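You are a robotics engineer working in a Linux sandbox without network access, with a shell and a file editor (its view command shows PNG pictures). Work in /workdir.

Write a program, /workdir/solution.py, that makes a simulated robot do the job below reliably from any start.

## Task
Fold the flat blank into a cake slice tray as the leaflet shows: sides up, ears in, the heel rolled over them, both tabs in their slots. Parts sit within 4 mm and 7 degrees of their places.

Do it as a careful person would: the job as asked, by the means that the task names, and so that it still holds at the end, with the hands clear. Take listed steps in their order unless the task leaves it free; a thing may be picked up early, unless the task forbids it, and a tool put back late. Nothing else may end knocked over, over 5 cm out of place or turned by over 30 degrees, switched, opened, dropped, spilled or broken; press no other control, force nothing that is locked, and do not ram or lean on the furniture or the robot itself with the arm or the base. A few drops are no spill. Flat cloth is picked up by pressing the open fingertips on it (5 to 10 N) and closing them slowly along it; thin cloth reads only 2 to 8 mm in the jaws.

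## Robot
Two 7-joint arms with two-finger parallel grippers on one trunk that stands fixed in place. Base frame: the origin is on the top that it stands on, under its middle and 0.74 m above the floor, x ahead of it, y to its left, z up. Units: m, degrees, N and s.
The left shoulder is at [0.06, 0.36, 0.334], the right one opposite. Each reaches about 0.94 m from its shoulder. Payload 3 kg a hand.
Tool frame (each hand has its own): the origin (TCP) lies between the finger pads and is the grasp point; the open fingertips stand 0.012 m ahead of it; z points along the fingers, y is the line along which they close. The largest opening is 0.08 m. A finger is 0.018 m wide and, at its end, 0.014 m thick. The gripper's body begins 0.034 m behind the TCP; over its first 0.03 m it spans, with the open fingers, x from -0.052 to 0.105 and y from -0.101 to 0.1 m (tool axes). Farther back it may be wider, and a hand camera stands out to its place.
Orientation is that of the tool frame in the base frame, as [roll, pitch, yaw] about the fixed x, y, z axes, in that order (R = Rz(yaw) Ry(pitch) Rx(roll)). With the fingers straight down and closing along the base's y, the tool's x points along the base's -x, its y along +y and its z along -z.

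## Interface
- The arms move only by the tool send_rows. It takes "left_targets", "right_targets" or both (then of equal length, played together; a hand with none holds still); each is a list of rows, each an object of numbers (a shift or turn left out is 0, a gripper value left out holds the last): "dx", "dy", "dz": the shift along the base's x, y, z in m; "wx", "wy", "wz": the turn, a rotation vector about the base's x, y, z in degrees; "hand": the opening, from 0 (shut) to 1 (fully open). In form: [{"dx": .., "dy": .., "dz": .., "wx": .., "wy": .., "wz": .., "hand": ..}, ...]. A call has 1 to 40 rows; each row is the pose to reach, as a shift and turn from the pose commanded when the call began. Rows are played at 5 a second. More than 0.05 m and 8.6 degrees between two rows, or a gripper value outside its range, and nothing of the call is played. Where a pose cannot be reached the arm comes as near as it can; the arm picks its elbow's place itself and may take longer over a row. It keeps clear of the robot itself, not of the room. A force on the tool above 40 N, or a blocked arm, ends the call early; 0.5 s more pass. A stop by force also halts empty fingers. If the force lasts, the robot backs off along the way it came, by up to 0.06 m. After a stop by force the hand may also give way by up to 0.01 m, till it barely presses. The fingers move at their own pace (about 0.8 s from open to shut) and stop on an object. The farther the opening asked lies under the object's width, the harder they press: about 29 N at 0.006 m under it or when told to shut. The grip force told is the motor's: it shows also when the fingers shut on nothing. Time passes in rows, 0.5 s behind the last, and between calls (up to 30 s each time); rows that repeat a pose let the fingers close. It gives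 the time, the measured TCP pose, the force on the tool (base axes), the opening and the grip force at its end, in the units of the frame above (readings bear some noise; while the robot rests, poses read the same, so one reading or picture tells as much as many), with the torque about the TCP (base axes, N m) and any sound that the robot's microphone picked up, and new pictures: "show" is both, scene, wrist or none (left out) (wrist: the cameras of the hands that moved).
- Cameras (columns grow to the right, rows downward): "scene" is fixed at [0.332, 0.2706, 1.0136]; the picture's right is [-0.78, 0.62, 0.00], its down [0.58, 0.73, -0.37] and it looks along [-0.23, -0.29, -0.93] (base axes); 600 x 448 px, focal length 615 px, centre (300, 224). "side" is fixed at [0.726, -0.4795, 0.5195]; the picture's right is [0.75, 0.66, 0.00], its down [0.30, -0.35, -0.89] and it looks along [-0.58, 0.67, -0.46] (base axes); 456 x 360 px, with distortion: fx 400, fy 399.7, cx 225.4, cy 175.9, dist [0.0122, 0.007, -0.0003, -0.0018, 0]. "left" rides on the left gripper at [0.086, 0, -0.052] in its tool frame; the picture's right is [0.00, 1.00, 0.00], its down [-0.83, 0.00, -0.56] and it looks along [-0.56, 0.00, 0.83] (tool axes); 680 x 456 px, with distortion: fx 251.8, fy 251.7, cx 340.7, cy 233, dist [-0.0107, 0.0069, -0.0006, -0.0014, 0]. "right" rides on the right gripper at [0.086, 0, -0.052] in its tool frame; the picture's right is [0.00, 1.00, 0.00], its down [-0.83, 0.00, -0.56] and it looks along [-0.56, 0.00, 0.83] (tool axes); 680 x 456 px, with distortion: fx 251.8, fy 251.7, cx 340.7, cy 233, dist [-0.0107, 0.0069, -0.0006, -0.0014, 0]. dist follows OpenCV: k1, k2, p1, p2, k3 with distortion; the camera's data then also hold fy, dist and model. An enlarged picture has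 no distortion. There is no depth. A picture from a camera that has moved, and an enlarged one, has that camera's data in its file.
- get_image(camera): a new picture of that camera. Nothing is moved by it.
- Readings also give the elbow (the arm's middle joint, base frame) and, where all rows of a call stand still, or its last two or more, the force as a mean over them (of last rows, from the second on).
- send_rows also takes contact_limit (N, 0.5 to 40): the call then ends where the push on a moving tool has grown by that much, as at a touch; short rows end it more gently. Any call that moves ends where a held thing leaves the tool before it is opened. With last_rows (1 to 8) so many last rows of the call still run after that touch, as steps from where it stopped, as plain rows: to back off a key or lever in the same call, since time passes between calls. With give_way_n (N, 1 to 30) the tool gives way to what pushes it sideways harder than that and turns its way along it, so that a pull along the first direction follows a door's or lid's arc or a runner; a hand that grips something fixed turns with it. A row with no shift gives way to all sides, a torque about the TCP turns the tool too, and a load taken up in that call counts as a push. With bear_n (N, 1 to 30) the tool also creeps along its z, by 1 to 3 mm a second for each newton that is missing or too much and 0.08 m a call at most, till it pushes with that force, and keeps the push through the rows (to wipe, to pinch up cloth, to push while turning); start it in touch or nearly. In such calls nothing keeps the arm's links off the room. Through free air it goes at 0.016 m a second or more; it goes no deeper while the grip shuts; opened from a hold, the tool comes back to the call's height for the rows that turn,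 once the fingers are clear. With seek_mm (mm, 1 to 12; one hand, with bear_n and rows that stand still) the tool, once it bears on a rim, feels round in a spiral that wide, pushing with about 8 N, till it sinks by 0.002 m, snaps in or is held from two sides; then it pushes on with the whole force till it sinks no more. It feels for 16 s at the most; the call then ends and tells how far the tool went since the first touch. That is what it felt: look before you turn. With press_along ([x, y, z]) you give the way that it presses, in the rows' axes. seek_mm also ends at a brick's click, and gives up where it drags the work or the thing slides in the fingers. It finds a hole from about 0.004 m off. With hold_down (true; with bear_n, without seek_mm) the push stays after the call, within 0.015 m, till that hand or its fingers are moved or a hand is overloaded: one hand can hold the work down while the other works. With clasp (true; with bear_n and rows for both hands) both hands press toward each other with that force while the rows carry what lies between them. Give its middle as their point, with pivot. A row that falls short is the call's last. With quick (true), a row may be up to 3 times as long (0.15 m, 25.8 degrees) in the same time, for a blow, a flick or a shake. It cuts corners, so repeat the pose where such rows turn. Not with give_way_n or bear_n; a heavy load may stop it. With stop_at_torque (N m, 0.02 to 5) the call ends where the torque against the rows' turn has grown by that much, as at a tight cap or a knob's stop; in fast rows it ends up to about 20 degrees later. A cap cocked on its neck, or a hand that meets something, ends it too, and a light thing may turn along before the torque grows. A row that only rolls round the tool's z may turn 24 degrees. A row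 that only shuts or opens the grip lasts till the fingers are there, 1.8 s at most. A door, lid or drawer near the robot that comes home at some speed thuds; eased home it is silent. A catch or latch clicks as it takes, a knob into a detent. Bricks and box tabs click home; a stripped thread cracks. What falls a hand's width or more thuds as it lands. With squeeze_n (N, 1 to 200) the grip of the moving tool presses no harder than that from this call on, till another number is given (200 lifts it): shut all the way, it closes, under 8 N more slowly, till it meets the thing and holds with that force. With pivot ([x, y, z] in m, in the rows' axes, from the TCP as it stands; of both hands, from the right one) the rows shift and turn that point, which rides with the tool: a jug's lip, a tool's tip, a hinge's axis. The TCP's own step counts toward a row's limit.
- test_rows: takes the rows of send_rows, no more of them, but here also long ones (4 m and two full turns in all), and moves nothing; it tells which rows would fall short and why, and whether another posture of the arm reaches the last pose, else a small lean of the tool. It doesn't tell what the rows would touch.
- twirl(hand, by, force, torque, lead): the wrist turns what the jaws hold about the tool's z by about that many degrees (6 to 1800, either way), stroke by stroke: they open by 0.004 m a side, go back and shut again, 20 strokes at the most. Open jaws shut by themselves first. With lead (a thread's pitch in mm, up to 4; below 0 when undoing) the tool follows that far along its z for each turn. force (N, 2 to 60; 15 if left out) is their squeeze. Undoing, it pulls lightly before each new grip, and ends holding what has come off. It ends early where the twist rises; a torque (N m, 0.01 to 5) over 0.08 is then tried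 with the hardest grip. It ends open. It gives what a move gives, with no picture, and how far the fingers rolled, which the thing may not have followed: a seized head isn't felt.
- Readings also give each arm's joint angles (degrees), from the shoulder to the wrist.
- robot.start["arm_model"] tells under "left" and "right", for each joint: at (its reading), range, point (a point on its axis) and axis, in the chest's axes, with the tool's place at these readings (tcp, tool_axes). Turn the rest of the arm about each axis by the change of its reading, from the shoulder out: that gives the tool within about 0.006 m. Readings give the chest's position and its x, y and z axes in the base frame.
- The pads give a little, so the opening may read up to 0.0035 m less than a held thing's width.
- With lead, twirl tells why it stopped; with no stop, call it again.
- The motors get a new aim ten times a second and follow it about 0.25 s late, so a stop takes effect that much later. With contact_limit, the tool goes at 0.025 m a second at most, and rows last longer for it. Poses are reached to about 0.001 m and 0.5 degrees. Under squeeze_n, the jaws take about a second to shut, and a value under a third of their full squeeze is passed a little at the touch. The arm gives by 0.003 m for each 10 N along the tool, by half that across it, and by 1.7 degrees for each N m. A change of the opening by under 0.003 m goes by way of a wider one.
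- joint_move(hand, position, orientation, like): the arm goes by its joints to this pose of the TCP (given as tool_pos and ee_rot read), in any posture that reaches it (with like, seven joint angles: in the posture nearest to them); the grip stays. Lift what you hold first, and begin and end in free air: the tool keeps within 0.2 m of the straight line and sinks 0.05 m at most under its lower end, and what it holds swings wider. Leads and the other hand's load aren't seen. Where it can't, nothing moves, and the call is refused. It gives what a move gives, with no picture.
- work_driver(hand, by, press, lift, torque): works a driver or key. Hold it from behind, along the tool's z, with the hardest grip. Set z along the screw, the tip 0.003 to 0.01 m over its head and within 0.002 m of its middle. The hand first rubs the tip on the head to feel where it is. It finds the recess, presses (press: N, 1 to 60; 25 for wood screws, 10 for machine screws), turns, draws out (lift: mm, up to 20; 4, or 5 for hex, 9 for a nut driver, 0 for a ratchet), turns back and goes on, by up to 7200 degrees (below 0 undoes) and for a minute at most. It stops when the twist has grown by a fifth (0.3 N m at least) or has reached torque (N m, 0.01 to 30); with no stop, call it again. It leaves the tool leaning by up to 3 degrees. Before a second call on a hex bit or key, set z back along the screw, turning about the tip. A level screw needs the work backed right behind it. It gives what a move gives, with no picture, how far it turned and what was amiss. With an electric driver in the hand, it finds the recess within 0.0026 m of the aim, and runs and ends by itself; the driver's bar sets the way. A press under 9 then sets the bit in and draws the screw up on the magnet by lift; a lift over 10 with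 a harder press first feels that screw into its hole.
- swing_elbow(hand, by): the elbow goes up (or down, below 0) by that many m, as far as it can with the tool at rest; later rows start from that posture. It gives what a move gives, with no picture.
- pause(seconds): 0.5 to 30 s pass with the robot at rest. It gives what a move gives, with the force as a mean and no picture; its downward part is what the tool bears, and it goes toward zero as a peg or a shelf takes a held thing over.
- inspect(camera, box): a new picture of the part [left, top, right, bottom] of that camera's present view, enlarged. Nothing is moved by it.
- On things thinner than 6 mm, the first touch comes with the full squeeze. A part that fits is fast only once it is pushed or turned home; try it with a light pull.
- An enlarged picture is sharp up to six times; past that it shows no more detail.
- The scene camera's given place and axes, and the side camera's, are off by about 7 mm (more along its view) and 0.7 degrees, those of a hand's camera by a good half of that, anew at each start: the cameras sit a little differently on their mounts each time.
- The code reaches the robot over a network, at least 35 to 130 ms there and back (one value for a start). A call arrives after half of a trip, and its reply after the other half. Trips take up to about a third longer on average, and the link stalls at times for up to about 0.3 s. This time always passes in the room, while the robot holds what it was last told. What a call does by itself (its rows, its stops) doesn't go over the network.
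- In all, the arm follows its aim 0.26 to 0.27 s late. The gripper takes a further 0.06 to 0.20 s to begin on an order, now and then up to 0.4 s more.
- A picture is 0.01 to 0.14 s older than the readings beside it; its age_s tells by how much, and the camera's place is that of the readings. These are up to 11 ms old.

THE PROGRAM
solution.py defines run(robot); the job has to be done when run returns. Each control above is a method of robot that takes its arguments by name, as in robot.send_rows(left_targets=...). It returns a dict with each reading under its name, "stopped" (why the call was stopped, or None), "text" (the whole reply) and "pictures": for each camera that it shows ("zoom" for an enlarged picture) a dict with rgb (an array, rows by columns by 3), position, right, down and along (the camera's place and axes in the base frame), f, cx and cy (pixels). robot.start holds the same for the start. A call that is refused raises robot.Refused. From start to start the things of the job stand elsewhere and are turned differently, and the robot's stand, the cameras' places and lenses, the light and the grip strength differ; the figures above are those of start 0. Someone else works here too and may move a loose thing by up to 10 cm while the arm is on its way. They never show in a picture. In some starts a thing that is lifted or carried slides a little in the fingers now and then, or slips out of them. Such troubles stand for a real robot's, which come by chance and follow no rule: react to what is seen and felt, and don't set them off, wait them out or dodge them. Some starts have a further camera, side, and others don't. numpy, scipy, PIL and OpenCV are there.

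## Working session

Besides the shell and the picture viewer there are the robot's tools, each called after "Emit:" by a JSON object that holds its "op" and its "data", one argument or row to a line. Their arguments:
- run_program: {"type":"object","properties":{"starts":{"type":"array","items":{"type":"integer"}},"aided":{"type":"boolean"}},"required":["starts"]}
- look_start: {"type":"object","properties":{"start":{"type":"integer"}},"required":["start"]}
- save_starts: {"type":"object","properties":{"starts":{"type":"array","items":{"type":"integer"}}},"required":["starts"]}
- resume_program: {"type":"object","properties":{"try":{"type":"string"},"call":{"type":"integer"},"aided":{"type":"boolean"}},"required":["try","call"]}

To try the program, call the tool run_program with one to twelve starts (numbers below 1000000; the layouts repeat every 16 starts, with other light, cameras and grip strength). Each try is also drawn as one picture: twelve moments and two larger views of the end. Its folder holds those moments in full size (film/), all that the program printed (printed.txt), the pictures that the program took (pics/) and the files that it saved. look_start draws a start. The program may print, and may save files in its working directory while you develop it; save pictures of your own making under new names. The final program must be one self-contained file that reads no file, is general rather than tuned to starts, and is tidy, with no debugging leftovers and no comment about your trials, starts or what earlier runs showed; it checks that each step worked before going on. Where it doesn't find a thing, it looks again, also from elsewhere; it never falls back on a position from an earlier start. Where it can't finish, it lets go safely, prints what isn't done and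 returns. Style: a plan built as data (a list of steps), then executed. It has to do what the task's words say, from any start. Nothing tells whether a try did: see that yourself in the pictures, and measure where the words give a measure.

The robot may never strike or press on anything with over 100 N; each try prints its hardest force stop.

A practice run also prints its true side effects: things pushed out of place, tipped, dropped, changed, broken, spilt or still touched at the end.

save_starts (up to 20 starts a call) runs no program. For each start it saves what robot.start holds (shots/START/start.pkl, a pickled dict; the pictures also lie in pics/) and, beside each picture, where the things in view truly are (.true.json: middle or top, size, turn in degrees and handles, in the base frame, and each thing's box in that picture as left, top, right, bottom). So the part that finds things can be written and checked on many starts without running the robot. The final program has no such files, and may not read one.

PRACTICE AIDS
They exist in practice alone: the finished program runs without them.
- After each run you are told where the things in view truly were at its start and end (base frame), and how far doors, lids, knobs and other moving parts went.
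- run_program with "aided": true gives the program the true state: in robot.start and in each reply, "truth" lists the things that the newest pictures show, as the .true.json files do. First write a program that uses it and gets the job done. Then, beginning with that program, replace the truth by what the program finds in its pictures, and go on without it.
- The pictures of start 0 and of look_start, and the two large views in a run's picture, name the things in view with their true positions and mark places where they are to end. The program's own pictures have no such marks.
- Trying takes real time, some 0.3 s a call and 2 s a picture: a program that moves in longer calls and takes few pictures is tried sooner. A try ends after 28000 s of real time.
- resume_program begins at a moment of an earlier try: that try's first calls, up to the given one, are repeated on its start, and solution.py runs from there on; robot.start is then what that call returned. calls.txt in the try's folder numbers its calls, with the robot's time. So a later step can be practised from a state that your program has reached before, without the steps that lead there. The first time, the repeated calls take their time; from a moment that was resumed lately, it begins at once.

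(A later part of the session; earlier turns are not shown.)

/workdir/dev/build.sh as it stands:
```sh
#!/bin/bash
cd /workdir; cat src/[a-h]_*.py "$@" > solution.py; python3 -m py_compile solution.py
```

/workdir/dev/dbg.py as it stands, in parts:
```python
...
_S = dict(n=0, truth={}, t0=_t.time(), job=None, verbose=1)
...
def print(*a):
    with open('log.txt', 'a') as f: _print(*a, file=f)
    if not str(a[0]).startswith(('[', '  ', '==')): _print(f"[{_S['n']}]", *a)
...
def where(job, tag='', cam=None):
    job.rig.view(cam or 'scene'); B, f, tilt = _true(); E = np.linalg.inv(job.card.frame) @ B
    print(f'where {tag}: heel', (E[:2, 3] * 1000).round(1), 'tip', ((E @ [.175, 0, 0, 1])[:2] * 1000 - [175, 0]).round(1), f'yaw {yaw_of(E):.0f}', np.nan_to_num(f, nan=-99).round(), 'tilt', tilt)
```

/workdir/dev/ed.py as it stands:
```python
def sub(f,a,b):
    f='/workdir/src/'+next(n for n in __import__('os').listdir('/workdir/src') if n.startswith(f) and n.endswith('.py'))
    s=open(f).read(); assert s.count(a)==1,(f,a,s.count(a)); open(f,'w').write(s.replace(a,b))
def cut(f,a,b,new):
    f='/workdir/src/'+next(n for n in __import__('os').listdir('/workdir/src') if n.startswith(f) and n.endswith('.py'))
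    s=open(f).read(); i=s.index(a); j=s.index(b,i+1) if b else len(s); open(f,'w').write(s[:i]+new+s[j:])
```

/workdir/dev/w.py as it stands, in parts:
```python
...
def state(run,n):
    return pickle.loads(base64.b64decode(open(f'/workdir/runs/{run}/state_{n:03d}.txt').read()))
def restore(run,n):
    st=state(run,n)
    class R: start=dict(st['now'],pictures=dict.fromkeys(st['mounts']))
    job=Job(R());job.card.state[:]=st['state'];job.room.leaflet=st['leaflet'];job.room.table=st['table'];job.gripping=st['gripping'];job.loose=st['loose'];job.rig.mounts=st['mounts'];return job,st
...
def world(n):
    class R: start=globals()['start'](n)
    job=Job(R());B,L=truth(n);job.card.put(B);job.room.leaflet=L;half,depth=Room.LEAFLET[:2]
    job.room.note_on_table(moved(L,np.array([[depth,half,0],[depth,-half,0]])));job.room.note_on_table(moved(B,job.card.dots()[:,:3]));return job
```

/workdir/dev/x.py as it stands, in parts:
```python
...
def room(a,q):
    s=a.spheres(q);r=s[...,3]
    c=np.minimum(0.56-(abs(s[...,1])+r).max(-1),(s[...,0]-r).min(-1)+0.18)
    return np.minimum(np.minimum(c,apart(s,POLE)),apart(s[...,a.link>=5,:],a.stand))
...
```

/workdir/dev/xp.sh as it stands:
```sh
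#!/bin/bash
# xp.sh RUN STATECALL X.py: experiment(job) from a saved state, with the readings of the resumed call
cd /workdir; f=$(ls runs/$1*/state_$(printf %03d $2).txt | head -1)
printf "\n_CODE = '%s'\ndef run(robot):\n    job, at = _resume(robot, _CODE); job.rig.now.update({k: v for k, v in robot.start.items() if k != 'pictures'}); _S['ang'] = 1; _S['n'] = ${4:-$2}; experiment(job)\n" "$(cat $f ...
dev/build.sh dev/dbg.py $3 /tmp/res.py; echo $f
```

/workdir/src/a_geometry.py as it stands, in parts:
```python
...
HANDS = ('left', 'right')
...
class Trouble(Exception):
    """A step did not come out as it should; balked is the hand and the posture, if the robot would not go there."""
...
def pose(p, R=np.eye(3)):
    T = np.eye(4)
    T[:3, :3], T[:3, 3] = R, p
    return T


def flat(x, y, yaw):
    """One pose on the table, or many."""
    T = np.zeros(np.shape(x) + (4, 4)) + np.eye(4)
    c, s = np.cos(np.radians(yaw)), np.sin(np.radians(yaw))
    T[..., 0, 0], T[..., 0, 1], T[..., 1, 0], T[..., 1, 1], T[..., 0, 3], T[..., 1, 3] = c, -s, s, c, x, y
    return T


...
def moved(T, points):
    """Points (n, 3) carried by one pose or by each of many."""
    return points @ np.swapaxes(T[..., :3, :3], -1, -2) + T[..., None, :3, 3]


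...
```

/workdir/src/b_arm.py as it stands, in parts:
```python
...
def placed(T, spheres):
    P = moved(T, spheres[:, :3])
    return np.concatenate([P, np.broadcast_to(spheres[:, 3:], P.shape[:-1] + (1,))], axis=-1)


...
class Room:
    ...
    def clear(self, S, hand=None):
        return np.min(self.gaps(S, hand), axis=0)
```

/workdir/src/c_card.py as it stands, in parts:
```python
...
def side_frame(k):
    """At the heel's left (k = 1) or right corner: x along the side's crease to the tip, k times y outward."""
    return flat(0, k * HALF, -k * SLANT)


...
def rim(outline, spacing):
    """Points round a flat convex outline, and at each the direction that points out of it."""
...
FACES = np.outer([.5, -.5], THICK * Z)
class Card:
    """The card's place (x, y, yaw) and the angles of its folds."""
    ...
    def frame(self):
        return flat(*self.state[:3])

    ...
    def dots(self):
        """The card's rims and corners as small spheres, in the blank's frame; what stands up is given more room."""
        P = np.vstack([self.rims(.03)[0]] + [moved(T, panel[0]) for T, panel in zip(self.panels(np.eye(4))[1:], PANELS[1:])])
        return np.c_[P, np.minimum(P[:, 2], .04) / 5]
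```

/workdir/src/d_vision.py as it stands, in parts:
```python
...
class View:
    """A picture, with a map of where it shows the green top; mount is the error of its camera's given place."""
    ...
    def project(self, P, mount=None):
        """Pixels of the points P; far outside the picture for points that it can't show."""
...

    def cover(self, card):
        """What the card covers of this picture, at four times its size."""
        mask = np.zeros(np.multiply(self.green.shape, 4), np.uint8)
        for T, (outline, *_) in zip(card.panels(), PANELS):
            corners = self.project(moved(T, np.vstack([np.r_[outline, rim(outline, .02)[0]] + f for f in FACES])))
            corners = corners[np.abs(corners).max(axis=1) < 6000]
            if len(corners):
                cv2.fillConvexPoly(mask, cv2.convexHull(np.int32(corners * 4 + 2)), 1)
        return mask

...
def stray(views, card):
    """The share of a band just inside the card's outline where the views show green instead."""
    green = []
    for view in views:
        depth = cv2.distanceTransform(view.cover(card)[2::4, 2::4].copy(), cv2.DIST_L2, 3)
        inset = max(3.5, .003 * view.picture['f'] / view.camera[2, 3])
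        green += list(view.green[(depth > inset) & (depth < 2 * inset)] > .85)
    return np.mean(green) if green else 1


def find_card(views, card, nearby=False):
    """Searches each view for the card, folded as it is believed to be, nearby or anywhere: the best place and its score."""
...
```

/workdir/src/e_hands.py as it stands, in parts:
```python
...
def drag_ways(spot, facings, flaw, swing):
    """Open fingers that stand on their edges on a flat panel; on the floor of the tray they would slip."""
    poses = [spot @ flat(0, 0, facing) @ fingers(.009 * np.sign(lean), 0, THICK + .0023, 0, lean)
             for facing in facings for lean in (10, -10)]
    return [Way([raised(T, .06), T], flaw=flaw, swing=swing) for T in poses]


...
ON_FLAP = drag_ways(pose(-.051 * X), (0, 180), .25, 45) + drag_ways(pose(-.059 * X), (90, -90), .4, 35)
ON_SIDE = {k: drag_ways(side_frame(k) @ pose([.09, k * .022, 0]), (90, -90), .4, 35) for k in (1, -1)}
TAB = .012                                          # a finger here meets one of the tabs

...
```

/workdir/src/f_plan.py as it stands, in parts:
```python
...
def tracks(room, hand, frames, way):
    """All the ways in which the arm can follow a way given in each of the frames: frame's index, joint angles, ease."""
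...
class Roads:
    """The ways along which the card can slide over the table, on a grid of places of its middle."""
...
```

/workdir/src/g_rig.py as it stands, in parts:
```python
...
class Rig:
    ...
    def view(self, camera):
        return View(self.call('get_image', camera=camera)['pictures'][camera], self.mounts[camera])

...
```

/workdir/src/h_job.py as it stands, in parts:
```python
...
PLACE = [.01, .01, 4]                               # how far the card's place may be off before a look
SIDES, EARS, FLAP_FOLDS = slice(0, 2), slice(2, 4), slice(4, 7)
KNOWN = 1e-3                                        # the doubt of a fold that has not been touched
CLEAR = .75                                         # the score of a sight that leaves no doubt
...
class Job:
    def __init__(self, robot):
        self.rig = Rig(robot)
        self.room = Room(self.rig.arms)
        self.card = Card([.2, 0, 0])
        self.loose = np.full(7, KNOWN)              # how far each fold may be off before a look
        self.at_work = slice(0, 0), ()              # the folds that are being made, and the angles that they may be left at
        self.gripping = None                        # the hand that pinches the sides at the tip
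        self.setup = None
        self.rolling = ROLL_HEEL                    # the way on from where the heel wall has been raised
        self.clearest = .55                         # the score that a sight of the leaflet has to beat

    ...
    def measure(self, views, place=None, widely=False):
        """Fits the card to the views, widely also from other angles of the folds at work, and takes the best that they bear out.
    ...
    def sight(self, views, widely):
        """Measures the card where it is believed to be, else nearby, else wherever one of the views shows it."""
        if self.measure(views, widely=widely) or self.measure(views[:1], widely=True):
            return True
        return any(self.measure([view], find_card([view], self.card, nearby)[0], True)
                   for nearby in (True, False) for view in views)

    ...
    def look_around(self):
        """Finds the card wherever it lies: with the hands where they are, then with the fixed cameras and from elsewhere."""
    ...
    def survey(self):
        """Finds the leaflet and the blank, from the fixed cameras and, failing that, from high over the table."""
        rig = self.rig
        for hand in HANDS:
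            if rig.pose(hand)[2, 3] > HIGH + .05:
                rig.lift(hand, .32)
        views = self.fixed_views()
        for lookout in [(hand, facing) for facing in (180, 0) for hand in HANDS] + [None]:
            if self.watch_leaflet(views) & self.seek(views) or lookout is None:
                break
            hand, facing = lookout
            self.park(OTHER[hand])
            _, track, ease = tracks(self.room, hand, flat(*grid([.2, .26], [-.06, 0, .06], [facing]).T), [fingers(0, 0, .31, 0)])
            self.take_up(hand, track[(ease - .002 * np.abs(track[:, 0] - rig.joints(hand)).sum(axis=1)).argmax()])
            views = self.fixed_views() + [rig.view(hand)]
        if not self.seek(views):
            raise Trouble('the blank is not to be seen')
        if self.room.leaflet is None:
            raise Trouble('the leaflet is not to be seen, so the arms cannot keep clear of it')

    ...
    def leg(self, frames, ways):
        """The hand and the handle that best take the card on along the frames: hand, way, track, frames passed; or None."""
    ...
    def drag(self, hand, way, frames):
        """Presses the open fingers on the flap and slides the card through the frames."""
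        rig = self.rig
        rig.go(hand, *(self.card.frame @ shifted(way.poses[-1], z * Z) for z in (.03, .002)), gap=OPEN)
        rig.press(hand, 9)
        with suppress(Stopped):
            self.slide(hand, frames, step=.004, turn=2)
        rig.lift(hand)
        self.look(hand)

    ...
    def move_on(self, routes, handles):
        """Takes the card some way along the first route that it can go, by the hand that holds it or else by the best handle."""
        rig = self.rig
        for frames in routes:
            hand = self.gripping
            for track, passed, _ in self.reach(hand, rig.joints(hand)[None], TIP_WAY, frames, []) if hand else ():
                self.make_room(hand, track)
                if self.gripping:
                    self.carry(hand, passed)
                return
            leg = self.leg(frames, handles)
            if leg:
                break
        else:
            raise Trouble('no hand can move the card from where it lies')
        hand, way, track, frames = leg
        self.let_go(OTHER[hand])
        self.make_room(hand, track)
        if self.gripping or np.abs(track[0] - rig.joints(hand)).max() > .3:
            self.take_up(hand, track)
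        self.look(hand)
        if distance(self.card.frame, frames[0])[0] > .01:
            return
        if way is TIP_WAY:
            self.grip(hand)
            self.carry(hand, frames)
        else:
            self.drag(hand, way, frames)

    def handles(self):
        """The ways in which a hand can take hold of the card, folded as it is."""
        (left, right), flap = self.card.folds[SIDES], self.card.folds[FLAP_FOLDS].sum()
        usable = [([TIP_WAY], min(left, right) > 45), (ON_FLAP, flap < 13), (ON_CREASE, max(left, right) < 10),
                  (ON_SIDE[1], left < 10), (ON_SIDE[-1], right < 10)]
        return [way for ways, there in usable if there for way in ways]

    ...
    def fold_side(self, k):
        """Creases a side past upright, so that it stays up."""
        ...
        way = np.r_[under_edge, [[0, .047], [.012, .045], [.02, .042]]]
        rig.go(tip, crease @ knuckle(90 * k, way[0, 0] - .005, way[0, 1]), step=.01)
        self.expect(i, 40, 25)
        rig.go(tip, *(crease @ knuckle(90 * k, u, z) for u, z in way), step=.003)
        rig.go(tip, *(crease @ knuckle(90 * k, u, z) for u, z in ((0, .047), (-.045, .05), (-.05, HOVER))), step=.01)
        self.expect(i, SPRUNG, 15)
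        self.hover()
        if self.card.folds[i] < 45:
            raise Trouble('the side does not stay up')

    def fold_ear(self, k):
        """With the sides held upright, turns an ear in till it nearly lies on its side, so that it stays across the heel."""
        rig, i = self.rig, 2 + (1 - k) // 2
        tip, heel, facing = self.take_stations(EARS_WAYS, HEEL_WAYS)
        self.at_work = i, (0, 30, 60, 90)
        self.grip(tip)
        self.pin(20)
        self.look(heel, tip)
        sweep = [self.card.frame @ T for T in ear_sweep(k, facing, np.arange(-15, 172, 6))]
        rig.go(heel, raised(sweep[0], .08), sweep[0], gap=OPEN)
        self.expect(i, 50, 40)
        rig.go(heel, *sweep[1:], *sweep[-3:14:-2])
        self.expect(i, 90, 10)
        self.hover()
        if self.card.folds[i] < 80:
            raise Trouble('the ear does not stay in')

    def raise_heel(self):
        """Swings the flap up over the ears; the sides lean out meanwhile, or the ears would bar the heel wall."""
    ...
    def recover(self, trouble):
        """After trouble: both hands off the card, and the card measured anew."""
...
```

```bash
cd /workdir && cat > dev/h1010.py <<'E'
exec(open('/workdir/dev/w.py').read())
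def load(f):
    p=json.load(open(f+'.json'));p['rgb']=cv2.imread(f+'.png')[:,:,::-1].copy();return p
job,st=restore('085_start1010',95); print(st['state'],st['loose'],st['at_work'])
job.at_work=st['at_work']
V=lambda n:View(load('/workdir/runs/084_start1010/pics/'+n),st['mounts'][n.split('_')[1]])
_fit=fit
def fit(views,card,doubt,*a,**k):
    c,left,l,p=_fit(views,card,doubt,*a,**k); print('     fit from',card.state[:4],'->',c.state[:4],'len %.2f patches %d stray %.3f'%(l,p,stray(views,c)),'doubt',left[:4]*[1000,1000,1,1]); return c,left,l,p
for n,guess in (('132_right',None),('140_right',(.07,-.137,-5)),('141_right',None),('152_right',(.093,-.147,-25)),('162_left',None),('173_left',(.165,-.094,-60)),('176_left',None),('188_left',(.18,.15,-90)),('196_right',None),('207_right',(.29,.308,-110))):
    if guess: job.card.state[:3]=guess
    print(n); ok=job.sight([V(n)],False); print('  ',ok,job.card.state[:5],job.loose[:2])
E
python3 dev/h1010.py
```

```text
[ 0.054 -0.154 28.727 57.579 -0.    -0.     0.     0.     0.     0.   ] [2.    0.001 0.001 0.001 0.001 0.001 0.001] (0, (0, 20, 40, 57))
132_right
     fit from [ 0.054 -0.154 28.727 57.579] -> [ 0.054 -0.152 28.379 57.639] len 0.45 patches 74 stray 0.000 doubt [0.247 0.24  0.126 0.841]
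   True [ 0.054 -0.152 28.379 57.639 -0.   ] [2.    0.001]
140_right
     fit from [ 0.07  -0.137 -5.    57.639] -> [ 0.065 -0.144  1.524 57.214] len 0.46 patches 69 stray 0.016 doubt [0.261 0.192 0.115 1.045]
   True [ 0.065 -0.144  1.524 57.214 -0.   ] [2.    0.001]
141_right
     fit from [ 0.065 -0.144  1.524 57.214] -> [ 0.065 -0.145  1.523 57.037] len 0.45 patches 69 stray 0.019 doubt [0.263 0.194 0.115 1.065]
   True [ 0.065 -0.145  1.523 57.037 -0.   ] [2.    0.001]
152_right
     fit from [  0.093  -0.147 -25.     57.037] -> [  0.086  -0.152 -18.596  56.759] len 0.42 patches 66 stray 0.000 doubt [0.266 0.187 0.117 1.222]
   True [  0.086  -0.152 -18.596  56.759  -0.   ] [2.    0.001]
162_left
     fit from [  0.086  -0.152 -18.596  56.759] -> [  0.086  -0.152 -18.111  56.715] len 0.51 patches 86 stray 0.000 doubt [0.242 0.214 0.174 1.044]
   True [  0.086  -0.152 -18.111  56.715  -0.   ] [2.    0.001]
173_left
     fit from [  0.165  -0.094 -60.     56.715] -> [  0.162  -0.097 -57.209  57.312] len 0.54 patches 81 stray 0.000 doubt [0.194 0.264 0.167 1.115]
   True [  0.162  -0.097 -57.209  57.312  -0.   ] [2.    0.001]
176_left
     fit from [  0.162  -0.097 -57.209  57.312] -> [  0.162  -0.095 -57.297  57.107] len 0.42 patches 67 stray 0.000 doubt [0.301 0.276 0.129 1.   ]
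   True [  0.162  -0.095 -57.297  57.107  -0.   ] [2.    0.001]
188_left
     fit from [  0.18    0.15  -90.     57.107] -> [  0.176   0.151 -85.902  56.762] len 0.45 patches 71 stray 0.037 doubt [0.218 0.321 0.12  0.696]
   True [  0.176   0.151 -85.902  56.762  -0.   ] [2.    0.001]
196_right
     fit from [  0.176   0.151 -85.902  56.762] -> [  0.176   0.15  -86.03   56.348] len 0.46 patches 75 stray 0.000 doubt [0.208 0.286 0.129 0.834]
   True [  0.176   0.15  -86.03   56.348  -0.   ] [2.    0.001]
207_right
     fit from [   0.29     0.308 -110.      56.348] -> [   0.289    0.308 -108.765   56.515] len 0.50 patches 73 stray 0.000 doubt [0.189 0.271 0.118 0.581]
   True [   0.289    0.308 -108.765   56.515   -0.   ] [2.    0.001]
```

```bash
cd /workdir && cat > dev/i1010.py <<'E'
exec(open('/workdir/dev/w.py').read())
def load(f):
    p=json.load(open(f+'.json'));p['rgb']=cv2.imread(f+'.png')[:,:,::-1].copy();return p
job,st=restore('085_start1010',95)
job.at_work=st['at_work']
M={k:np.zeros(6) for k in ('left','right','scene','side')}
V=lambda n:View(load('/workdir/runs/084_start1010/pics/'+n),M[n.split('_')[1]])
vs=[V(n) for n in '009_left 012_left 016_left 023_right 027_right 030_right 031_scene 032_side'.split()]
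c=Card([0,0,0]); c.state[:3]=find_card(vs[:6],c)[0]
c=fit(vs,c,np.r_[PLACE,[1e-3]*7],list(M.values()),(.004,.4),(20,12,7,3,2,2))[0]; print(c.state[:3]); print({k:(m*[1e3,1e3,1e3,1,1,1]).round(2) for k,m in M.items()}); print({k:(m*[1e3,1e3,1e3,1,1,1]).round(2) for k,m in st['mounts'].items()})
_fit=fit
def fit(views,card,doubt,*a,**k):
    c,left,l,p=_fit(views,card,doubt,*a,**k); print('     fit from',card.state[:4],'->',c.state[:4],'len %.2f patches %d stray %.3f'%(l,p,stray(views,c)),'doubt',left[:4]*[1000,1000,1,1]); return c,left,l,p
for n,guess in (('132_right',None),('140_right',(.07,-.137,-5)),('141_right',None),('152_right',(.093,-.147,-25)),('162_left',None),('173_left',(.165,-.094,-60)),('176_left',None),('188_left',(.18,.15,-90)),('196_right',None),('207_right',(.29,.308,-110))):
    if guess: job.card.state[:3]=guess
    keep=Card(job.card.state[:3],job.card.folds),job.loose.copy()
    print(n,'widely'); job.measure([V(n)],widely=True); print('  W',job.card.state[:5]); job.card,job.loose=keep
    print(n); ok=job.sight([V(n)],False); print('  ',ok,job.card.state[:5],job.loose[:2])
E
python3 dev/i1010.py
```

```text
[-0.002 -0.162  2.891]
{'left': array([ 2.62, -1.32,  4.6 ,  0.15, -0.  ,  0.49]), 'right': array([ 1.23, -2.88,  1.05,  0.22, -0.16,  0.41]), 'scene': array([ 1.58,  2.07, -1.28, -0.35,  0.16, -0.74]), 'side': array([-1.44, -2.58,  1.31,  0.44, -0.17,  0.02])}
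{'scene': array([ 1.31,  1.66,  1.86, -0.33,  0.17, -0.56]), 'right': array([ 1.49, -1.44,  0.36,  0.38, -0.21,  0.26]), 'left': array([ 2.59, -1.27,  4.53,  0.15,  0.03,  0.45]), 'side': array([-1.46, -2.6 ,  1.22,  0.45, -0.17,  0.01])}
132_right widely
     fit from [ 0.054 -0.154 28.727 57.579] -> [ 0.052 -0.151 28.129 58.153] len 0.40 patches 68 stray 0.000 doubt [0.291 0.291 0.129 0.786]
     fit from [ 0.054 -0.154 28.727  0.   ] -> [ 0.053 -0.151 28.104  0.   ] len 0.36 patches 57 stray 0.000 doubt [ 0.303  0.294  0.155 12.   ]
     fit from [ 0.054 -0.154 28.727 20.   ] -> [ 0.053 -0.151 28.097 20.252] len 0.36 patches 58 stray 0.000 doubt [ 0.295  0.29   0.15  11.888]
     fit from [ 0.054 -0.154 28.727 40.   ] -> [ 0.052 -0.151 28.141 58.225] len 0.40 patches 68 stray 0.000 doubt [0.296 0.293 0.139 0.876]
     fit from [ 0.054 -0.154 28.727 57.   ] -> [ 0.052 -0.151 28.157 58.347] len 0.40 patches 68 stray 0.000 doubt [0.296 0.293 0.139 0.861]
  W [ 0.052 -0.151 28.129 58.153 -0.   ]
132_right
     fit from [ 0.054 -0.154 28.727 57.579] -> [ 0.052 -0.151 28.129 58.153] len 0.40 patches 68 stray 0.000 doubt [0.291 0.291 0.129 0.786]
   True [ 0.052 -0.151 28.129 58.153 -0.   ] [2.    0.001]
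140_right widely
     fit from [ 0.07  -0.137 -5.    58.153] -> [ 0.064 -0.143  1.331 57.802] len 0.40 patches 62 stray 0.027 doubt [0.313 0.224 0.122 1.021]
     fit from [ 0.07  -0.137 -5.     0.   ] -> [ 0.065 -0.143  1.276  0.194] len 0.36 patches 53 stray 0.000 doubt [ 0.333  0.222  0.145 11.987]
     fit from [ 0.07  -0.137 -5.    20.   ] -> [ 0.065 -0.143  1.281 57.082] len 0.40 patches 61 stray 0.020 doubt [0.321 0.222 0.132 1.352]
     fit from [ 0.07  -0.137 -5.    40.   ] -> [ 0.065 -0.143  1.304 57.452] len 0.40 patches 61 stray 0.024 doubt [0.32  0.223 0.131 1.24 ]
     fit from [ 0.07  -0.137 -5.    57.   ] -> [ 0.064 -0.143  1.319 57.646] len 0.40 patches 61 stray 0.025 doubt [0.318 0.223 0.13  1.195]
  W [ 0.064 -0.143  1.331 57.802 -0.   ]
140_right
     fit from [ 0.07  -0.137 -5.    58.153] -> [ 0.064 -0.143  1.331 57.802] len 0.40 patches 62 stray 0.027 doubt [0.313 0.224 0.122 1.021]
   True [ 0.064 -0.143  1.331 57.802 -0.   ] [2.    0.001]
141_right widely
     fit from [ 0.064 -0.143  1.331 57.802] -> [ 0.065 -0.143  1.331 57.771] len 0.40 patches 60 stray 0.028 doubt [0.313 0.223 0.123 1.033]
     fit from [ 0.064 -0.143  1.331  0.   ] -> [ 0.065 -0.143  1.289  0.   ] len 0.36 patches 53 stray 0.000 doubt [ 0.332  0.223  0.146 12.   ]
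     fit from [ 0.064 -0.143  1.331 20.   ] -> [ 0.065 -0.143  1.281 20.271] len 0.37 patches 53 stray 0.009 doubt [ 0.324  0.223  0.142 11.913]
     fit from [ 0.064 -0.143  1.331 40.   ] -> [ 0.065 -0.143  1.311 57.511] len 0.40 patches 60 stray 0.025 doubt [0.319 0.223 0.131 1.247]
     fit from [ 0.064 -0.143  1.331 57.   ] -> [ 0.065 -0.143  1.329 57.748] len 0.40 patches 60 stray 0.028 doubt [0.318 0.223 0.13  1.203]
  W [ 0.065 -0.143  1.331 57.771 -0.   ]
141_right
     fit from [ 0.064 -0.143  1.331 57.802] -> [ 0.065 -0.143  1.331 57.771] len 0.40 patches 60 stray 0.028 doubt [0.313 0.223 0.123 1.033]
   True [ 0.065 -0.143  1.331 57.771 -0.   ] [2.    0.001]
152_right widely
     fit from [  0.093  -0.147 -25.     57.771] -> [  0.086  -0.15  -18.819  57.769] len 0.36 patches 58 stray 0.000 doubt [0.315 0.216 0.124 1.204]
     fit from [  0.093  -0.147 -25.      0.   ] -> [  0.086  -0.15  -18.85    0.   ] len 0.33 patches 51 stray 0.000 doubt [ 0.332  0.217  0.149 12.   ]
     fit from [  0.093  -0.147 -25.     20.   ] -> [  0.086  -0.15  -18.866  56.672] len 0.36 patches 58 stray 0.000 doubt [0.324 0.216 0.136 1.888]
     fit from [  0.093  -0.147 -25.     40.   ] -> [  0.086  -0.15  -18.839  57.417] len 0.36 patches 58 stray 0.000 doubt [0.322 0.216 0.135 1.581]
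     fit from [  0.093  -0.147 -25.     57.   ] -> [  0.086  -0.15  -18.819  57.755] len 0.36 patches 58 stray 0.000 doubt [0.32  0.216 0.133 1.5  ]
  W [  0.086  -0.15  -18.819  57.769  -0.   ]
152_right
     fit from [  0.093  -0.147 -25.     57.771] -> [  0.086  -0.15  -18.819  57.769] len 0.36 patches 58 stray 0.000 doubt [0.315 0.216 0.124 1.204]
   True [  0.086  -0.15  -18.819  57.769  -0.   ] [2.    0.001]
162_left widely
     fit from [  0.086  -0.15  -18.819  57.769] -> [  0.086  -0.152 -18.211  57.379] len 0.49 patches 83 stray 0.000 doubt [0.239 0.208 0.171 1.011]
     fit from [  0.086  -0.15  -18.819   0.   ] -> [  0.086  -0.152 -18.134 -11.683] len 0.44 patches 70 stray 0.000 doubt [0.336 0.268 0.238 8.177]
     fit from [  0.086  -0.15  -18.819  20.   ] -> [  0.086  -0.152 -18.229  19.365] len 0.39 patches 60 stray 0.000 doubt [ 0.334  0.276  0.237 11.937]
     fit from [  0.086  -0.15  -18.819  40.   ] -> [  0.086  -0.152 -18.085  55.898] len 0.50 patches 86 stray 0.000 doubt [0.242 0.213 0.181 1.191]
     fit from [  0.086  -0.15  -18.819  57.   ] -> [  0.086  -0.152 -18.132  56.534] len 0.50 patches 86 stray 0.000 doubt [0.258 0.222 0.188 1.263]
  W [  0.086  -0.152 -18.211  57.379  -0.   ]
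162_left
     fit from [  0.086  -0.15  -18.819  57.769] -> [  0.086  -0.152 -18.211  57.379] len 0.49 patches 83 stray 0.000 doubt [0.239 0.208 0.171 1.011]
   True [  0.086  -0.152 -18.211  57.379  -0.   ] [2.    0.001]
173_left widely
     fit from [  0.165  -0.094 -60.     57.379] -> [  0.162  -0.097 -57.305  57.667] len 0.53 patches 79 stray 0.000 doubt [0.2   0.271 0.17  1.117]
     fit from [  0.165  -0.094 -60.      0.   ] -> [  0.162  -0.096 -56.916  -7.949] len 0.48 patches 73 stray 0.000 doubt [0.223 0.397 0.247 9.654]
     fit from [  0.165  -0.094 -60.     20.   ] -> [  0.162  -0.096 -56.868  27.052] len 0.44 patches 68 stray 0.000 doubt [0.221 0.376 0.236 2.084]
     fit from [  0.165  -0.094 -60.     40.   ] -> [  0.162  -0.096 -56.93   48.43 ] len 0.51 patches 79 stray 0.005 doubt [0.207 0.357 0.222 2.78 ]
     fit from [  0.165  -0.094 -60.     57.   ] -> [  0.162  -0.097 -57.368  58.409] len 0.53 patches 84 stray 0.000 doubt [0.2   0.275 0.168 1.204]
  W [  0.162  -0.097 -57.305  57.667  -0.   ]
173_left
     fit from [  0.165  -0.094 -60.     57.379] -> [  0.162  -0.097 -57.305  57.667] len 0.53 patches 79 stray 0.000 doubt [0.2   0.271 0.17  1.117]
   True [  0.162  -0.097 -57.305  57.667  -0.   ] [2.    0.001]
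176_left widely
     fit from [  0.162  -0.097 -57.305  57.667] -> [  0.162  -0.095 -57.358  57.252] len 0.41 patches 67 stray 0.000 doubt [0.297 0.275 0.127 0.983]
     fit from [  0.162  -0.097 -57.305   0.   ] -> [  0.162  -0.095 -57.425   0.248] len 0.37 patches 56 stray 0.000 doubt [ 0.302  0.285  0.152 11.979]
     fit from [  0.162  -0.097 -57.305  20.   ] -> [  0.162  -0.095 -57.417  56.597] len 0.40 patches 64 stray 0.000 doubt [0.294 0.275 0.137 1.234]
     fit from [  0.162  -0.097 -57.305  40.   ] -> [  0.162  -0.095 -57.392  56.905] len 0.41 patches 66 stray 0.000 doubt [0.295 0.276 0.136 1.174]
     fit from [  0.162  -0.097 -57.305  57.   ] -> [  0.162  -0.095 -57.373  57.133] len 0.41 patches 66 stray 0.000 doubt [0.297 0.277 0.135 1.13 ]
  W [  0.162  -0.095 -57.358  57.252  -0.   ]
176_left
     fit from [  0.162  -0.097 -57.305  57.667] -> [  0.162  -0.095 -57.358  57.252] len 0.41 patches 67 stray 0.000 doubt [0.297 0.275 0.127 0.983]
   True [  0.162  -0.095 -57.358  57.252  -0.   ] [2.    0.001]
188_left widely
     fit from [  0.18    0.15  -90.     57.252] -> [  0.176   0.151 -85.967  56.808] len 0.44 patches 69 stray 0.037 doubt [0.221 0.317 0.12  0.693]
     fit from [  0.18   0.15 -90.     0.  ] -> [  0.176   0.151 -86.027   0.237] len 0.39 patches 59 stray 0.001 doubt [ 0.219  0.345  0.144 11.979]
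     fit from [  0.18   0.15 -90.    20.  ] -> [  0.176   0.151 -85.998  56.554] len 0.44 patches 69 stray 0.038 doubt [0.219 0.319 0.125 0.768]
     fit from [  0.18   0.15 -90.    40.  ] -> [  0.176   0.151 -85.986  56.655] len 0.44 patches 69 stray 0.038 doubt [0.22  0.319 0.125 0.753]
     fit from [  0.18   0.15 -90.    57.  ] -> [  0.176   0.151 -85.975  56.742] len 0.44 patches 69 stray 0.037 doubt [0.22  0.319 0.124 0.743]
  W [  0.176   0.151 -86.027   0.237  -0.   ]
188_left
     fit from [  0.18    0.15  -90.     57.252] -> [  0.176   0.151 -85.967  56.808] len 0.44 patches 69 stray 0.037 doubt [0.221 0.317 0.12  0.693]
   True [  0.176   0.151 -85.967  56.808  -0.   ] [2.    0.001]
196_right widely
     fit from [  0.176   0.151 -85.967  56.808] -> [  0.178   0.152 -86.331  56.754] len 0.38 patches 63 stray 0.000 doubt [0.24  0.333 0.129 0.792]
     fit from [  0.176   0.151 -85.967   0.   ] -> [  0.178   0.151 -86.382   0.185] len 0.33 patches 52 stray 0.000 doubt [ 0.242  0.353  0.159 11.989]
     fit from [  0.176   0.151 -85.967  20.   ] -> [  0.178   0.151 -86.365  56.477] len 0.38 patches 63 stray 0.000 doubt [0.241 0.338 0.136 0.892]
     fit from [  0.176   0.151 -85.967  40.   ] -> [  0.178   0.152 -86.349  56.605] len 0.38 patches 63 stray 0.000 doubt [0.241 0.337 0.135 0.875]
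     fit from [  0.176   0.151 -85.967  57.   ] -> [  0.178   0.152 -86.332  56.741] len 0.38 patches 63 stray 0.000 doubt [0.24  0.336 0.133 0.86 ]
  W [  0.178   0.152 -86.331  56.754  -0.   ]
196_right
     fit from [  0.176   0.151 -85.967  56.808] -> [  0.178   0.152 -86.331  56.754] len 0.38 patches 63 stray 0.000 doubt [0.24  0.333 0.129 0.792]
   True [  0.178   0.152 -86.331  56.754  -0.   ] [2.    0.001]
207_right widely
     fit from [   0.29     0.308 -110.      56.754] -> [   0.29     0.308 -108.966   56.756] len 0.44 patches 68 stray 0.058 doubt [0.204 0.362 0.12  0.603]
     fit from [   0.29     0.308 -110.       0.   ] -> [   0.29     0.308 -109.012    0.17 ] len 0.39 patches 55 stray 0.066 doubt [ 0.21   0.402  0.146 11.991]
     fit from [   0.29     0.308 -110.      20.   ] -> [   0.29     0.308 -109.026   30.582] len 0.39 patches 56 stray 0.023 doubt [0.209 0.383 0.142 1.218]
     fit from [   0.29     0.308 -110.      40.   ] -> [   0.29     0.308 -108.979   56.685] len 0.44 patches 67 stray 0.059 doubt [0.207 0.361 0.124 0.638]
     fit from [   0.29     0.308 -110.      57.   ] -> [   0.29     0.308 -108.967   56.757] len 0.44 patches 68 stray 0.058 doubt [0.204 0.361 0.123 0.631]
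  W [   0.29     0.308 -109.026   30.582   -0.   ]
207_right
     fit from [   0.29     0.308 -110.      56.754] -> [   0.29     0.308 -108.966   56.756] len 0.44 patches 68 stray 0.058 doubt [0.204 0.362 0.12  0.603]
     fit from [   0.29     0.308 -110.      56.754] -> [   0.29     0.308 -108.966   56.756] len 0.44 patches 68 stray 0.058 doubt [0.204 0.362 0.12  0.603]
     fit from [   0.29     0.308 -110.       0.   ] -> [   0.29     0.308 -109.012    0.17 ] len 0.39 patches 55 stray 0.066 doubt [ 0.21   0.402  0.146 11.991]
     fit from [   0.29     0.308 -110.      20.   ] -> [   0.29     0.308 -109.026   30.582] len 0.39 patches 56 stray 0.023 doubt [0.209 0.383 0.142 1.218]
     fit from [   0.29     0.308 -110.      40.   ] -> [   0.29     0.308 -108.979   56.685] len 0.44 patches 67 stray 0.059 doubt [0.207 0.361 0.124 0.638]
     fit from [   0.29     0.308 -110.      57.   ] -> [   0.29     0.308 -108.967   56.757] len 0.44 patches 68 stray 0.058 doubt [0.204 0.361 0.123 0.631]
   True [   0.29     0.308 -109.026   30.582   -0.   ] [4.873 0.001]
```

```bash
cd /workdir && cat > dev/j1010.py <<'E'
exec(open('/workdir/dev/w.py').read())
def load(f):
    p=json.load(open(f+'.json'));p['rgb']=cv2.imread(f+'.png')[:,:,::-1].copy();return p
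M={'left':np.array([.00262,-.00132,.0046,.15,0,.49]),'right':np.array([.00123,-.00288,.00105,.22,-.16,.41])}
V=lambda n:View(load('/workdir/runs/084_start1010/pics/'+n),M[n.split('_')[1]])
ims=[]
for n,s in (('207_right',(.29,.308,-109)),('188_left',(.176,.151,-86)),('141_right',(.065,-.143,1.3))):
    v=V(n);c=Card(s,[57,0,0,0,0,0,0]);c=fit([v],c,np.r_[PLACE,2,[1e-3]*6],[],(.001,.15))[0]
    im=v.rgb[:,:,::-1].astype(np.uint8).copy()
    depth=cv2.distanceTransform(v.cover(c)[2::4,2::4].copy(),cv2.DIST_L2,3);inset=max(3.5,.003*v.picture['f']/v.camera[2,3]);band=(depth>inset)&(depth<2*inset)
    im[(depth>0)&(depth<1.2)]=(0,255,255);im[band&(v.green>.85)]=(255,0,255)
    ims.append(np.hstack([im,cv2.cvtColor(np.uint8(v.green*255),cv2.COLOR_GRAY2BGR)])[:330])
cv2.imwrite('view/j.png',np.vstack(ims))
E
python3 dev/j1010.py
```

```text
(no output)
```

View /workdir/view/j.png

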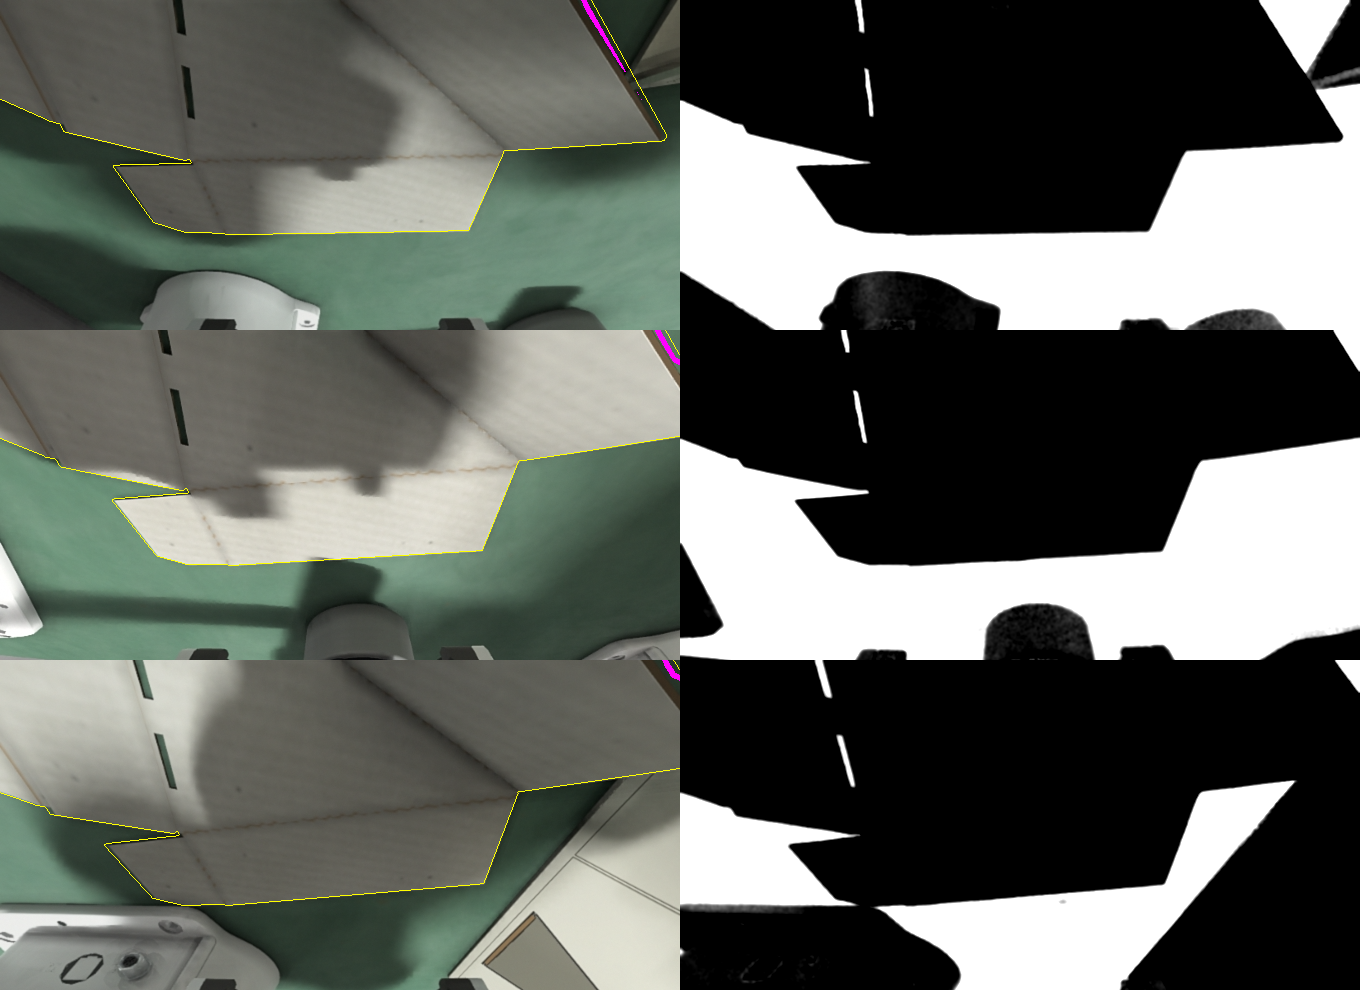

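```bash
cd /workdir && python3 - <<'E'
import sys; sys.path.insert(0,'dev')
from ed import *
sub('d', '''    def cover(self, card):
        """What the card covers of this picture, at four times its size."""''', '''    def cover(self, card, margin=0):
        """What the card covers of this picture, at four times its size; a margin round each panel is left out."""''')
sub('d', """            corners = self.project(moved(T, np.vstack([np.r_[outline, rim(outline, .02)[0]] + f for f in FACES])))
""", """            P, out = rim(outline, .01)
            P = P - margin * out if margin else np.r_[outline, P]
            corners = self.project(moved(T, np.vstack([P + f for f in FACES])))
""")
sub('d', """        green += list(view.green[(depth > inset) & (depth < 2 * inset)] > .85)
""", """        sure = view.cover(card, .002)[2::4, 2::4] > 0       # close to the camera, a small error spans many pixels
        green += list(view.green[sure & (depth > inset) & (depth < 2 * inset)] > .85)
""")
sub('h', "        self.at_work = slice(0, 0), ()              # the folds", "        self.at_work = NO_FOLD                      # the folds")
sub('h', "KNOWN = 1e-3 ", "NO_FOLD = slice(0, 0), ()\nKNOWN = 1e-3 ")
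sub('h', """            raise Trouble('the side does not stay up')
""", """            raise Trouble('the side does not stay up')
        self.at_work = NO_FOLD
""")
sub('h', """            raise Trouble('the ear does not stay in')
""", """            raise Trouble('the ear does not stay in')
        self.at_work = NO_FOLD
""")
E
python3 dev/i1010.py | grep -A7 -E "^(140_right|188_left|207_right|173_left) widely" | cut -c1-150
cat > dev/k1010.py <<'E'
exec(open('/workdir/dev/w.py').read())
job,st=restore('085_start1010',95)
job.card.state[:]=[.211,.318,-94.2,56,0,0,0,0,0,0]
F=job.card.frame[None]
def test(name,ways):
    r=[(h[0],i,round(float(e.max())*1000)) for i,w in enumerate(ways) for h in HANDS for e in [tracks(job.room,h,F,w.poses)[2]] if len(e)]
    print(name,r)
test('flap',ON_FLAP);test('side',ON_SIDE[-1])
test('side tip',drag_ways(side_frame(-1)@pose([.13,-.022,0]),(90,-90),.4,35))
test('floor',drag_ways(pose([.06,0,0]),(90,-90),.4,35))
test('floor0',drag_ways(pose([.02,0,0]),(0,180),.4,35))
test('across',drag_ways(side_frame(-1)@pose([.1,-.005,0]),(0,180),.4,35))
E
python3 dev/k1010.py
```

```text
140_right widely
     fit from [ 0.07  -0.137 -5.    58.198] -> [ 0.065 -0.143  1.29  57.826] len 0.40 patches 61 stray 0.000 doubt [0.312 0.225 0.123 1.019]
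     fit from [ 0.07  -0.137 -5.     0.   ] -> [ 0.065 -0.143  1.236  0.191] len 0.36 patches 53 stray 0.000 doubt [ 0.332  0.225  0.146 11.987]
     fit from [ 0.07  -0.137 -5.    20.   ] -> [ 0.065 -0.143  1.241 57.119] len 0.40 patches 60 stray 0.000 doubt [0.321 0.224 0.132 1.34 ]
     fit from [ 0.07  -0.137 -5.    40.   ] -> [ 0.065 -0.143  1.261 57.465] len 0.40 patches 60 stray 0.000 doubt [0.319 0.225 0.131 1.235]
     fit from [ 0.07  -0.137 -5.    57.   ] -> [ 0.065 -0.143  1.278 57.672] len 0.40 patches 61 stray 0.000 doubt [0.318 0.225 0.13  1.192]
  W [ 0.065 -0.143  1.29  57.826 -0.   ]
140_right
--
173_left widely
     fit from [  0.165  -0.094 -60.     57.351] -> [  0.162  -0.097 -57.295  57.583] len 0.54 patches 83 stray 0.000 doubt [0.199 0.267 0.169 1.118]
     fit from [  0.165  -0.094 -60.      0.   ] -> [  0.162  -0.096 -56.923  -7.944] len 0.48 patches 73 stray 0.000 doubt [0.222 0.395 0.245 9.526]
     fit from [  0.165  -0.094 -60.     20.   ] -> [  0.162  -0.096 -56.864  27.887] len 0.45 patches 70 stray 0.000 doubt [0.216 0.369 0.233 2.205]
     fit from [  0.165  -0.094 -60.     40.   ] -> [  0.162  -0.096 -56.931  48.655] len 0.51 patches 79 stray 0.000 doubt [0.205 0.351 0.221 2.807]
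     fit from [  0.165  -0.094 -60.     57.   ] -> [  0.162  -0.097 -57.33   58.099] len 0.53 patches 84 stray 0.000 doubt [0.199 0.276 0.171 1.252]
  W [  0.162  -0.097 -57.295  57.583  -0.   ]
173_left
--
188_left widely
     fit from [  0.18    0.15  -90.     57.232] -> [  0.176   0.151 -85.954  56.809] len 0.44 patches 70 stray 0.000 doubt [0.219 0.32  0.12  0.693]
     fit from [  0.18   0.15 -90.     0.  ] -> [  0.176   0.151 -86.017   0.241] len 0.40 patches 60 stray 0.001 doubt [ 0.218  0.344  0.144 11.978]
     fit from [  0.18   0.15 -90.    20.  ] -> [  0.176   0.151 -85.99   56.546] len 0.44 patches 69 stray 0.000 doubt [0.218 0.321 0.125 0.772]
     fit from [  0.18   0.15 -90.    40.  ] -> [  0.176   0.151 -85.977  56.657] len 0.44 patches 70 stray 0.000 doubt [0.219 0.321 0.124 0.753]
     fit from [  0.18   0.15 -90.    57.  ] -> [  0.176   0.151 -85.962  56.751] len 0.44 patches 70 stray 0.000 doubt [0.218 0.322 0.123 0.743]
  W [  0.176   0.151 -85.954  56.809  -0.   ]
188_left
--
207_right widely
     fit from [   0.29     0.308 -110.      56.746] -> [   0.29     0.308 -109.016   56.731] len 0.44 patches 67 stray 0.000 doubt [0.208 0.357 0.121 
     fit from [   0.29     0.308 -110.       0.   ] -> [   0.29     0.307 -109.057    0.166] len 0.38 patches 55 stray 0.039 doubt [ 0.213  0.403  0.1
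     fit from [   0.29     0.308 -110.      20.   ] -> [   0.29     0.307 -109.073   30.621] len 0.38 patches 57 stray 0.000 doubt [0.213 0.377 0.144 
     fit from [   0.29     0.308 -110.      40.   ] -> [   0.29     0.307 -109.02    56.682] len 0.44 patches 67 stray 0.000 doubt [0.208 0.362 0.124 
     fit from [   0.29     0.308 -110.      57.   ] -> [   0.29     0.308 -109.013   56.73 ] len 0.44 patches 67 stray 0.000 doubt [0.208 0.362 0.124 
  W [   0.29     0.308 -109.016   56.731   -0.   ]
207_right
flap []
side []
side tip []
floor [('l', 1, 11), ('r', 1, 20)]
floor0 []
across [('l', 1, 12), ('r', 1, 19)]
```

```bash
cd /workdir && grep -H -E "did not lie still|has moved|not where|no hand can" runs/0[6-8]*/printed.txt runs/0[6-8]*/log.txt 2>/dev/null | grep -v "printed.txt:\[" | cut -c1-170 | head -30; cat dev/kick.py
```

```text
runs/084_start1010/printed.txt:fold the right side up: the card is not where the hands expect it
runs/084_start1010/printed.txt:fold the right side up: no hand can move the card from where it lies
runs/084_start1010/printed.txt:fold the right side up: no hand can move the card from where it lies
runs/084_start1010/printed.txt:fold the right side up: no hand can move the card from where it lies
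runs/084_start1010/printed.txt:fold the right side up: no hand can move the card from where it lies
runs/062_start5/log.txt:raise the heel wall: the card is not where it was
runs/063_start1/log.txt:raise the heel wall: the card is not where it was
runs/065_start2/log.txt:fold the left side up: no hand can move the card from where it lies
runs/065_start2/log.txt:fold the left side up: no hand can move the card from where it lies
runs/068_start2/log.txt:measure the blank and the cameras: the blank was not where it was expected
runs/068_start3/log.txt:raise the heel wall: the card is not where the hands expect it
runs/069_start11/log.txt:let go and see that the tray holds: the card is not where it was
runs/083_start226/log.txt:fold the right side up: the card is not where it was

_kicked = set()
def _kick(i, step):
    def f(job, *a):
        if i in (1, 2, 4) and i not in _kicked:
            _kicked.add(i); r = np.random.default_rng(i + int(abs(job.card.state[0]) * 1e4))
            t = r.uniform(0, 6.28); d = r.uniform(.05, .1) * np.array([np.cos(t), np.sin(t), 0]); m = moved(job.card.frame, Roads.MIDDLE[None])[0]
            d[0] = abs(d[0]) * np.sign(.2 - m[0])
            job.card.put(shifted(about(m, Z, r.uniform(-20, 20)) @ job.card.frame, d)); print(f"[{_S['n']}] KICK", d)
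        return step(job, *a)
    return f
PLAN = [(n, _kick(i, s), a, b) for i, (n, s, a, b) in enumerate(PLAN)]
```

```bash
cd /workdir && cat > dev/trap.py <<'E'
exec(open('/workdir/dev/w.py').read())
rng=np.random.default_rng(0)
SP={'floor':drag_ways(pose([.06,0,0]),(90,-90),.4,35),'tipside':drag_ways(side_frame(-1)@pose([.13,-.022,0]),(90,-90),.4,35)}
for n in (2,6,9,0):
    job=world(n)
    for name,folds in (('flat',[0,0]),('left up',[57,0]),('both up',[57,57])):
        job.card.folds[:2]=folds
        F=flat(rng.uniform(.05,.38,2500),rng.uniform(-.3,.3,2500),rng.uniform(0,360,2500))@pose(-Roads.MIDDLE)
        F=F[job.room.clear(placed(F,job.card.dots()))>-.008][:300]
        def ok(ways):
            r=np.zeros(len(F),bool)
            for w in ways:
                for h in HANDS:
                    rest=np.flatnonzero(~r)
                    if len(rest): r[rest[tracks(job.room,h,F[rest],w.poses)[0]]]=True
            return r
        a=ok(job.handles())
        print(n,name,len(F),'trapped',(~a).sum(),{k:int((~(a|ok(w))).sum()) for k,w in SP.items()},flush=True)
E
time python3 dev/trap.py
```

```text
2 flat 230 trapped 0 {'floor': 0, 'tipside': 0}
2 left up 289 trapped 6 {'floor': 1, 'tipside': 5}
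2 both up 300 trapped 9 {'floor': 1, 'tipside': 5}
6 flat 300 trapped 0 {'floor': 0, 'tipside': 0}
6 left up 300 trapped 0 {'floor': 0, 'tipside': 0}
6 both up 300 trapped 3 {'floor': 0, 'tipside': 0}
9 flat 300 trapped 0 {'floor': 0, 'tipside': 0}
9 left up 300 trapped 1 {'floor': 1, 'tipside': 1}
9 both up 300 trapped 1 {'floor': 0, 'tipside': 0}
0 flat 300 trapped 0 {'floor': 0, 'tipside': 0}
0 left up 300 trapped 0 {'floor': 0, 'tipside': 0}
0 both up 300 trapped 0 {'floor': 0, 'tipside': 0}
real	0m30.680s
user	0m29.919s
sys	0m0.700s
```

```bash
cd /workdir && python3 - <<'E'
import sys; sys.path.insert(0,'dev')
from ed import *
sub('e', '''"""Open fingers that stand on their edges on a flat panel; on the floor of the tray they would slip."""''', '''"""Open fingers that stand on their edges on a flat panel."""''')
sub('e', """TAB = .012 """, """ON_FLOOR = drag_ways(pose(.06 * X), (90, -90), .4, 35)      # the last resort: here the fingers slip
TAB = .012 """)
sub('h', """        rig = self.rig
        for frames in routes:
            hand = self.gripping
""", """        rig, spare = self.rig, ON_FLOOR if self.card.folds[2:].max() < 13 else []
        for ways, frames in itertools.product((handles, spare), routes):
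            hand = self.gripping
""")
sub('h', "            leg = self.leg(frames, handles)\n", "            leg = self.leg(frames, ways)\n")
sub('h', '"""Presses the open fingers on the flap and slides', '"""Presses the open fingers on a flat panel and slides')
E
cat > dev/x7.py <<'E'

def experiment(job):
    job.card.state[:]=[.211,.318,-94.2,56,0,0,0,0,0,0]; job.setup=None; job.at_work=NO_FOLD; _S['ang']=0
    job.rig.mounts['left'][:]=[.00262,-.00132,.0046,.15,0,.49]; job.rig.mounts['right'][:]=[.00123,-.00288,.00105,.22,-.16,.41]
    job.look_around()
    for attempt in range(3):
        try:
            job.fold_side(-1); break
        except Trouble as t:
            print('TROUBLE', t); job.recover(t)
    where(job, 'end')
E
dev/xp.sh 085_start1010 95 dev/x7.py 204
```

```text
runs/085_start1010/state_095.txt
```

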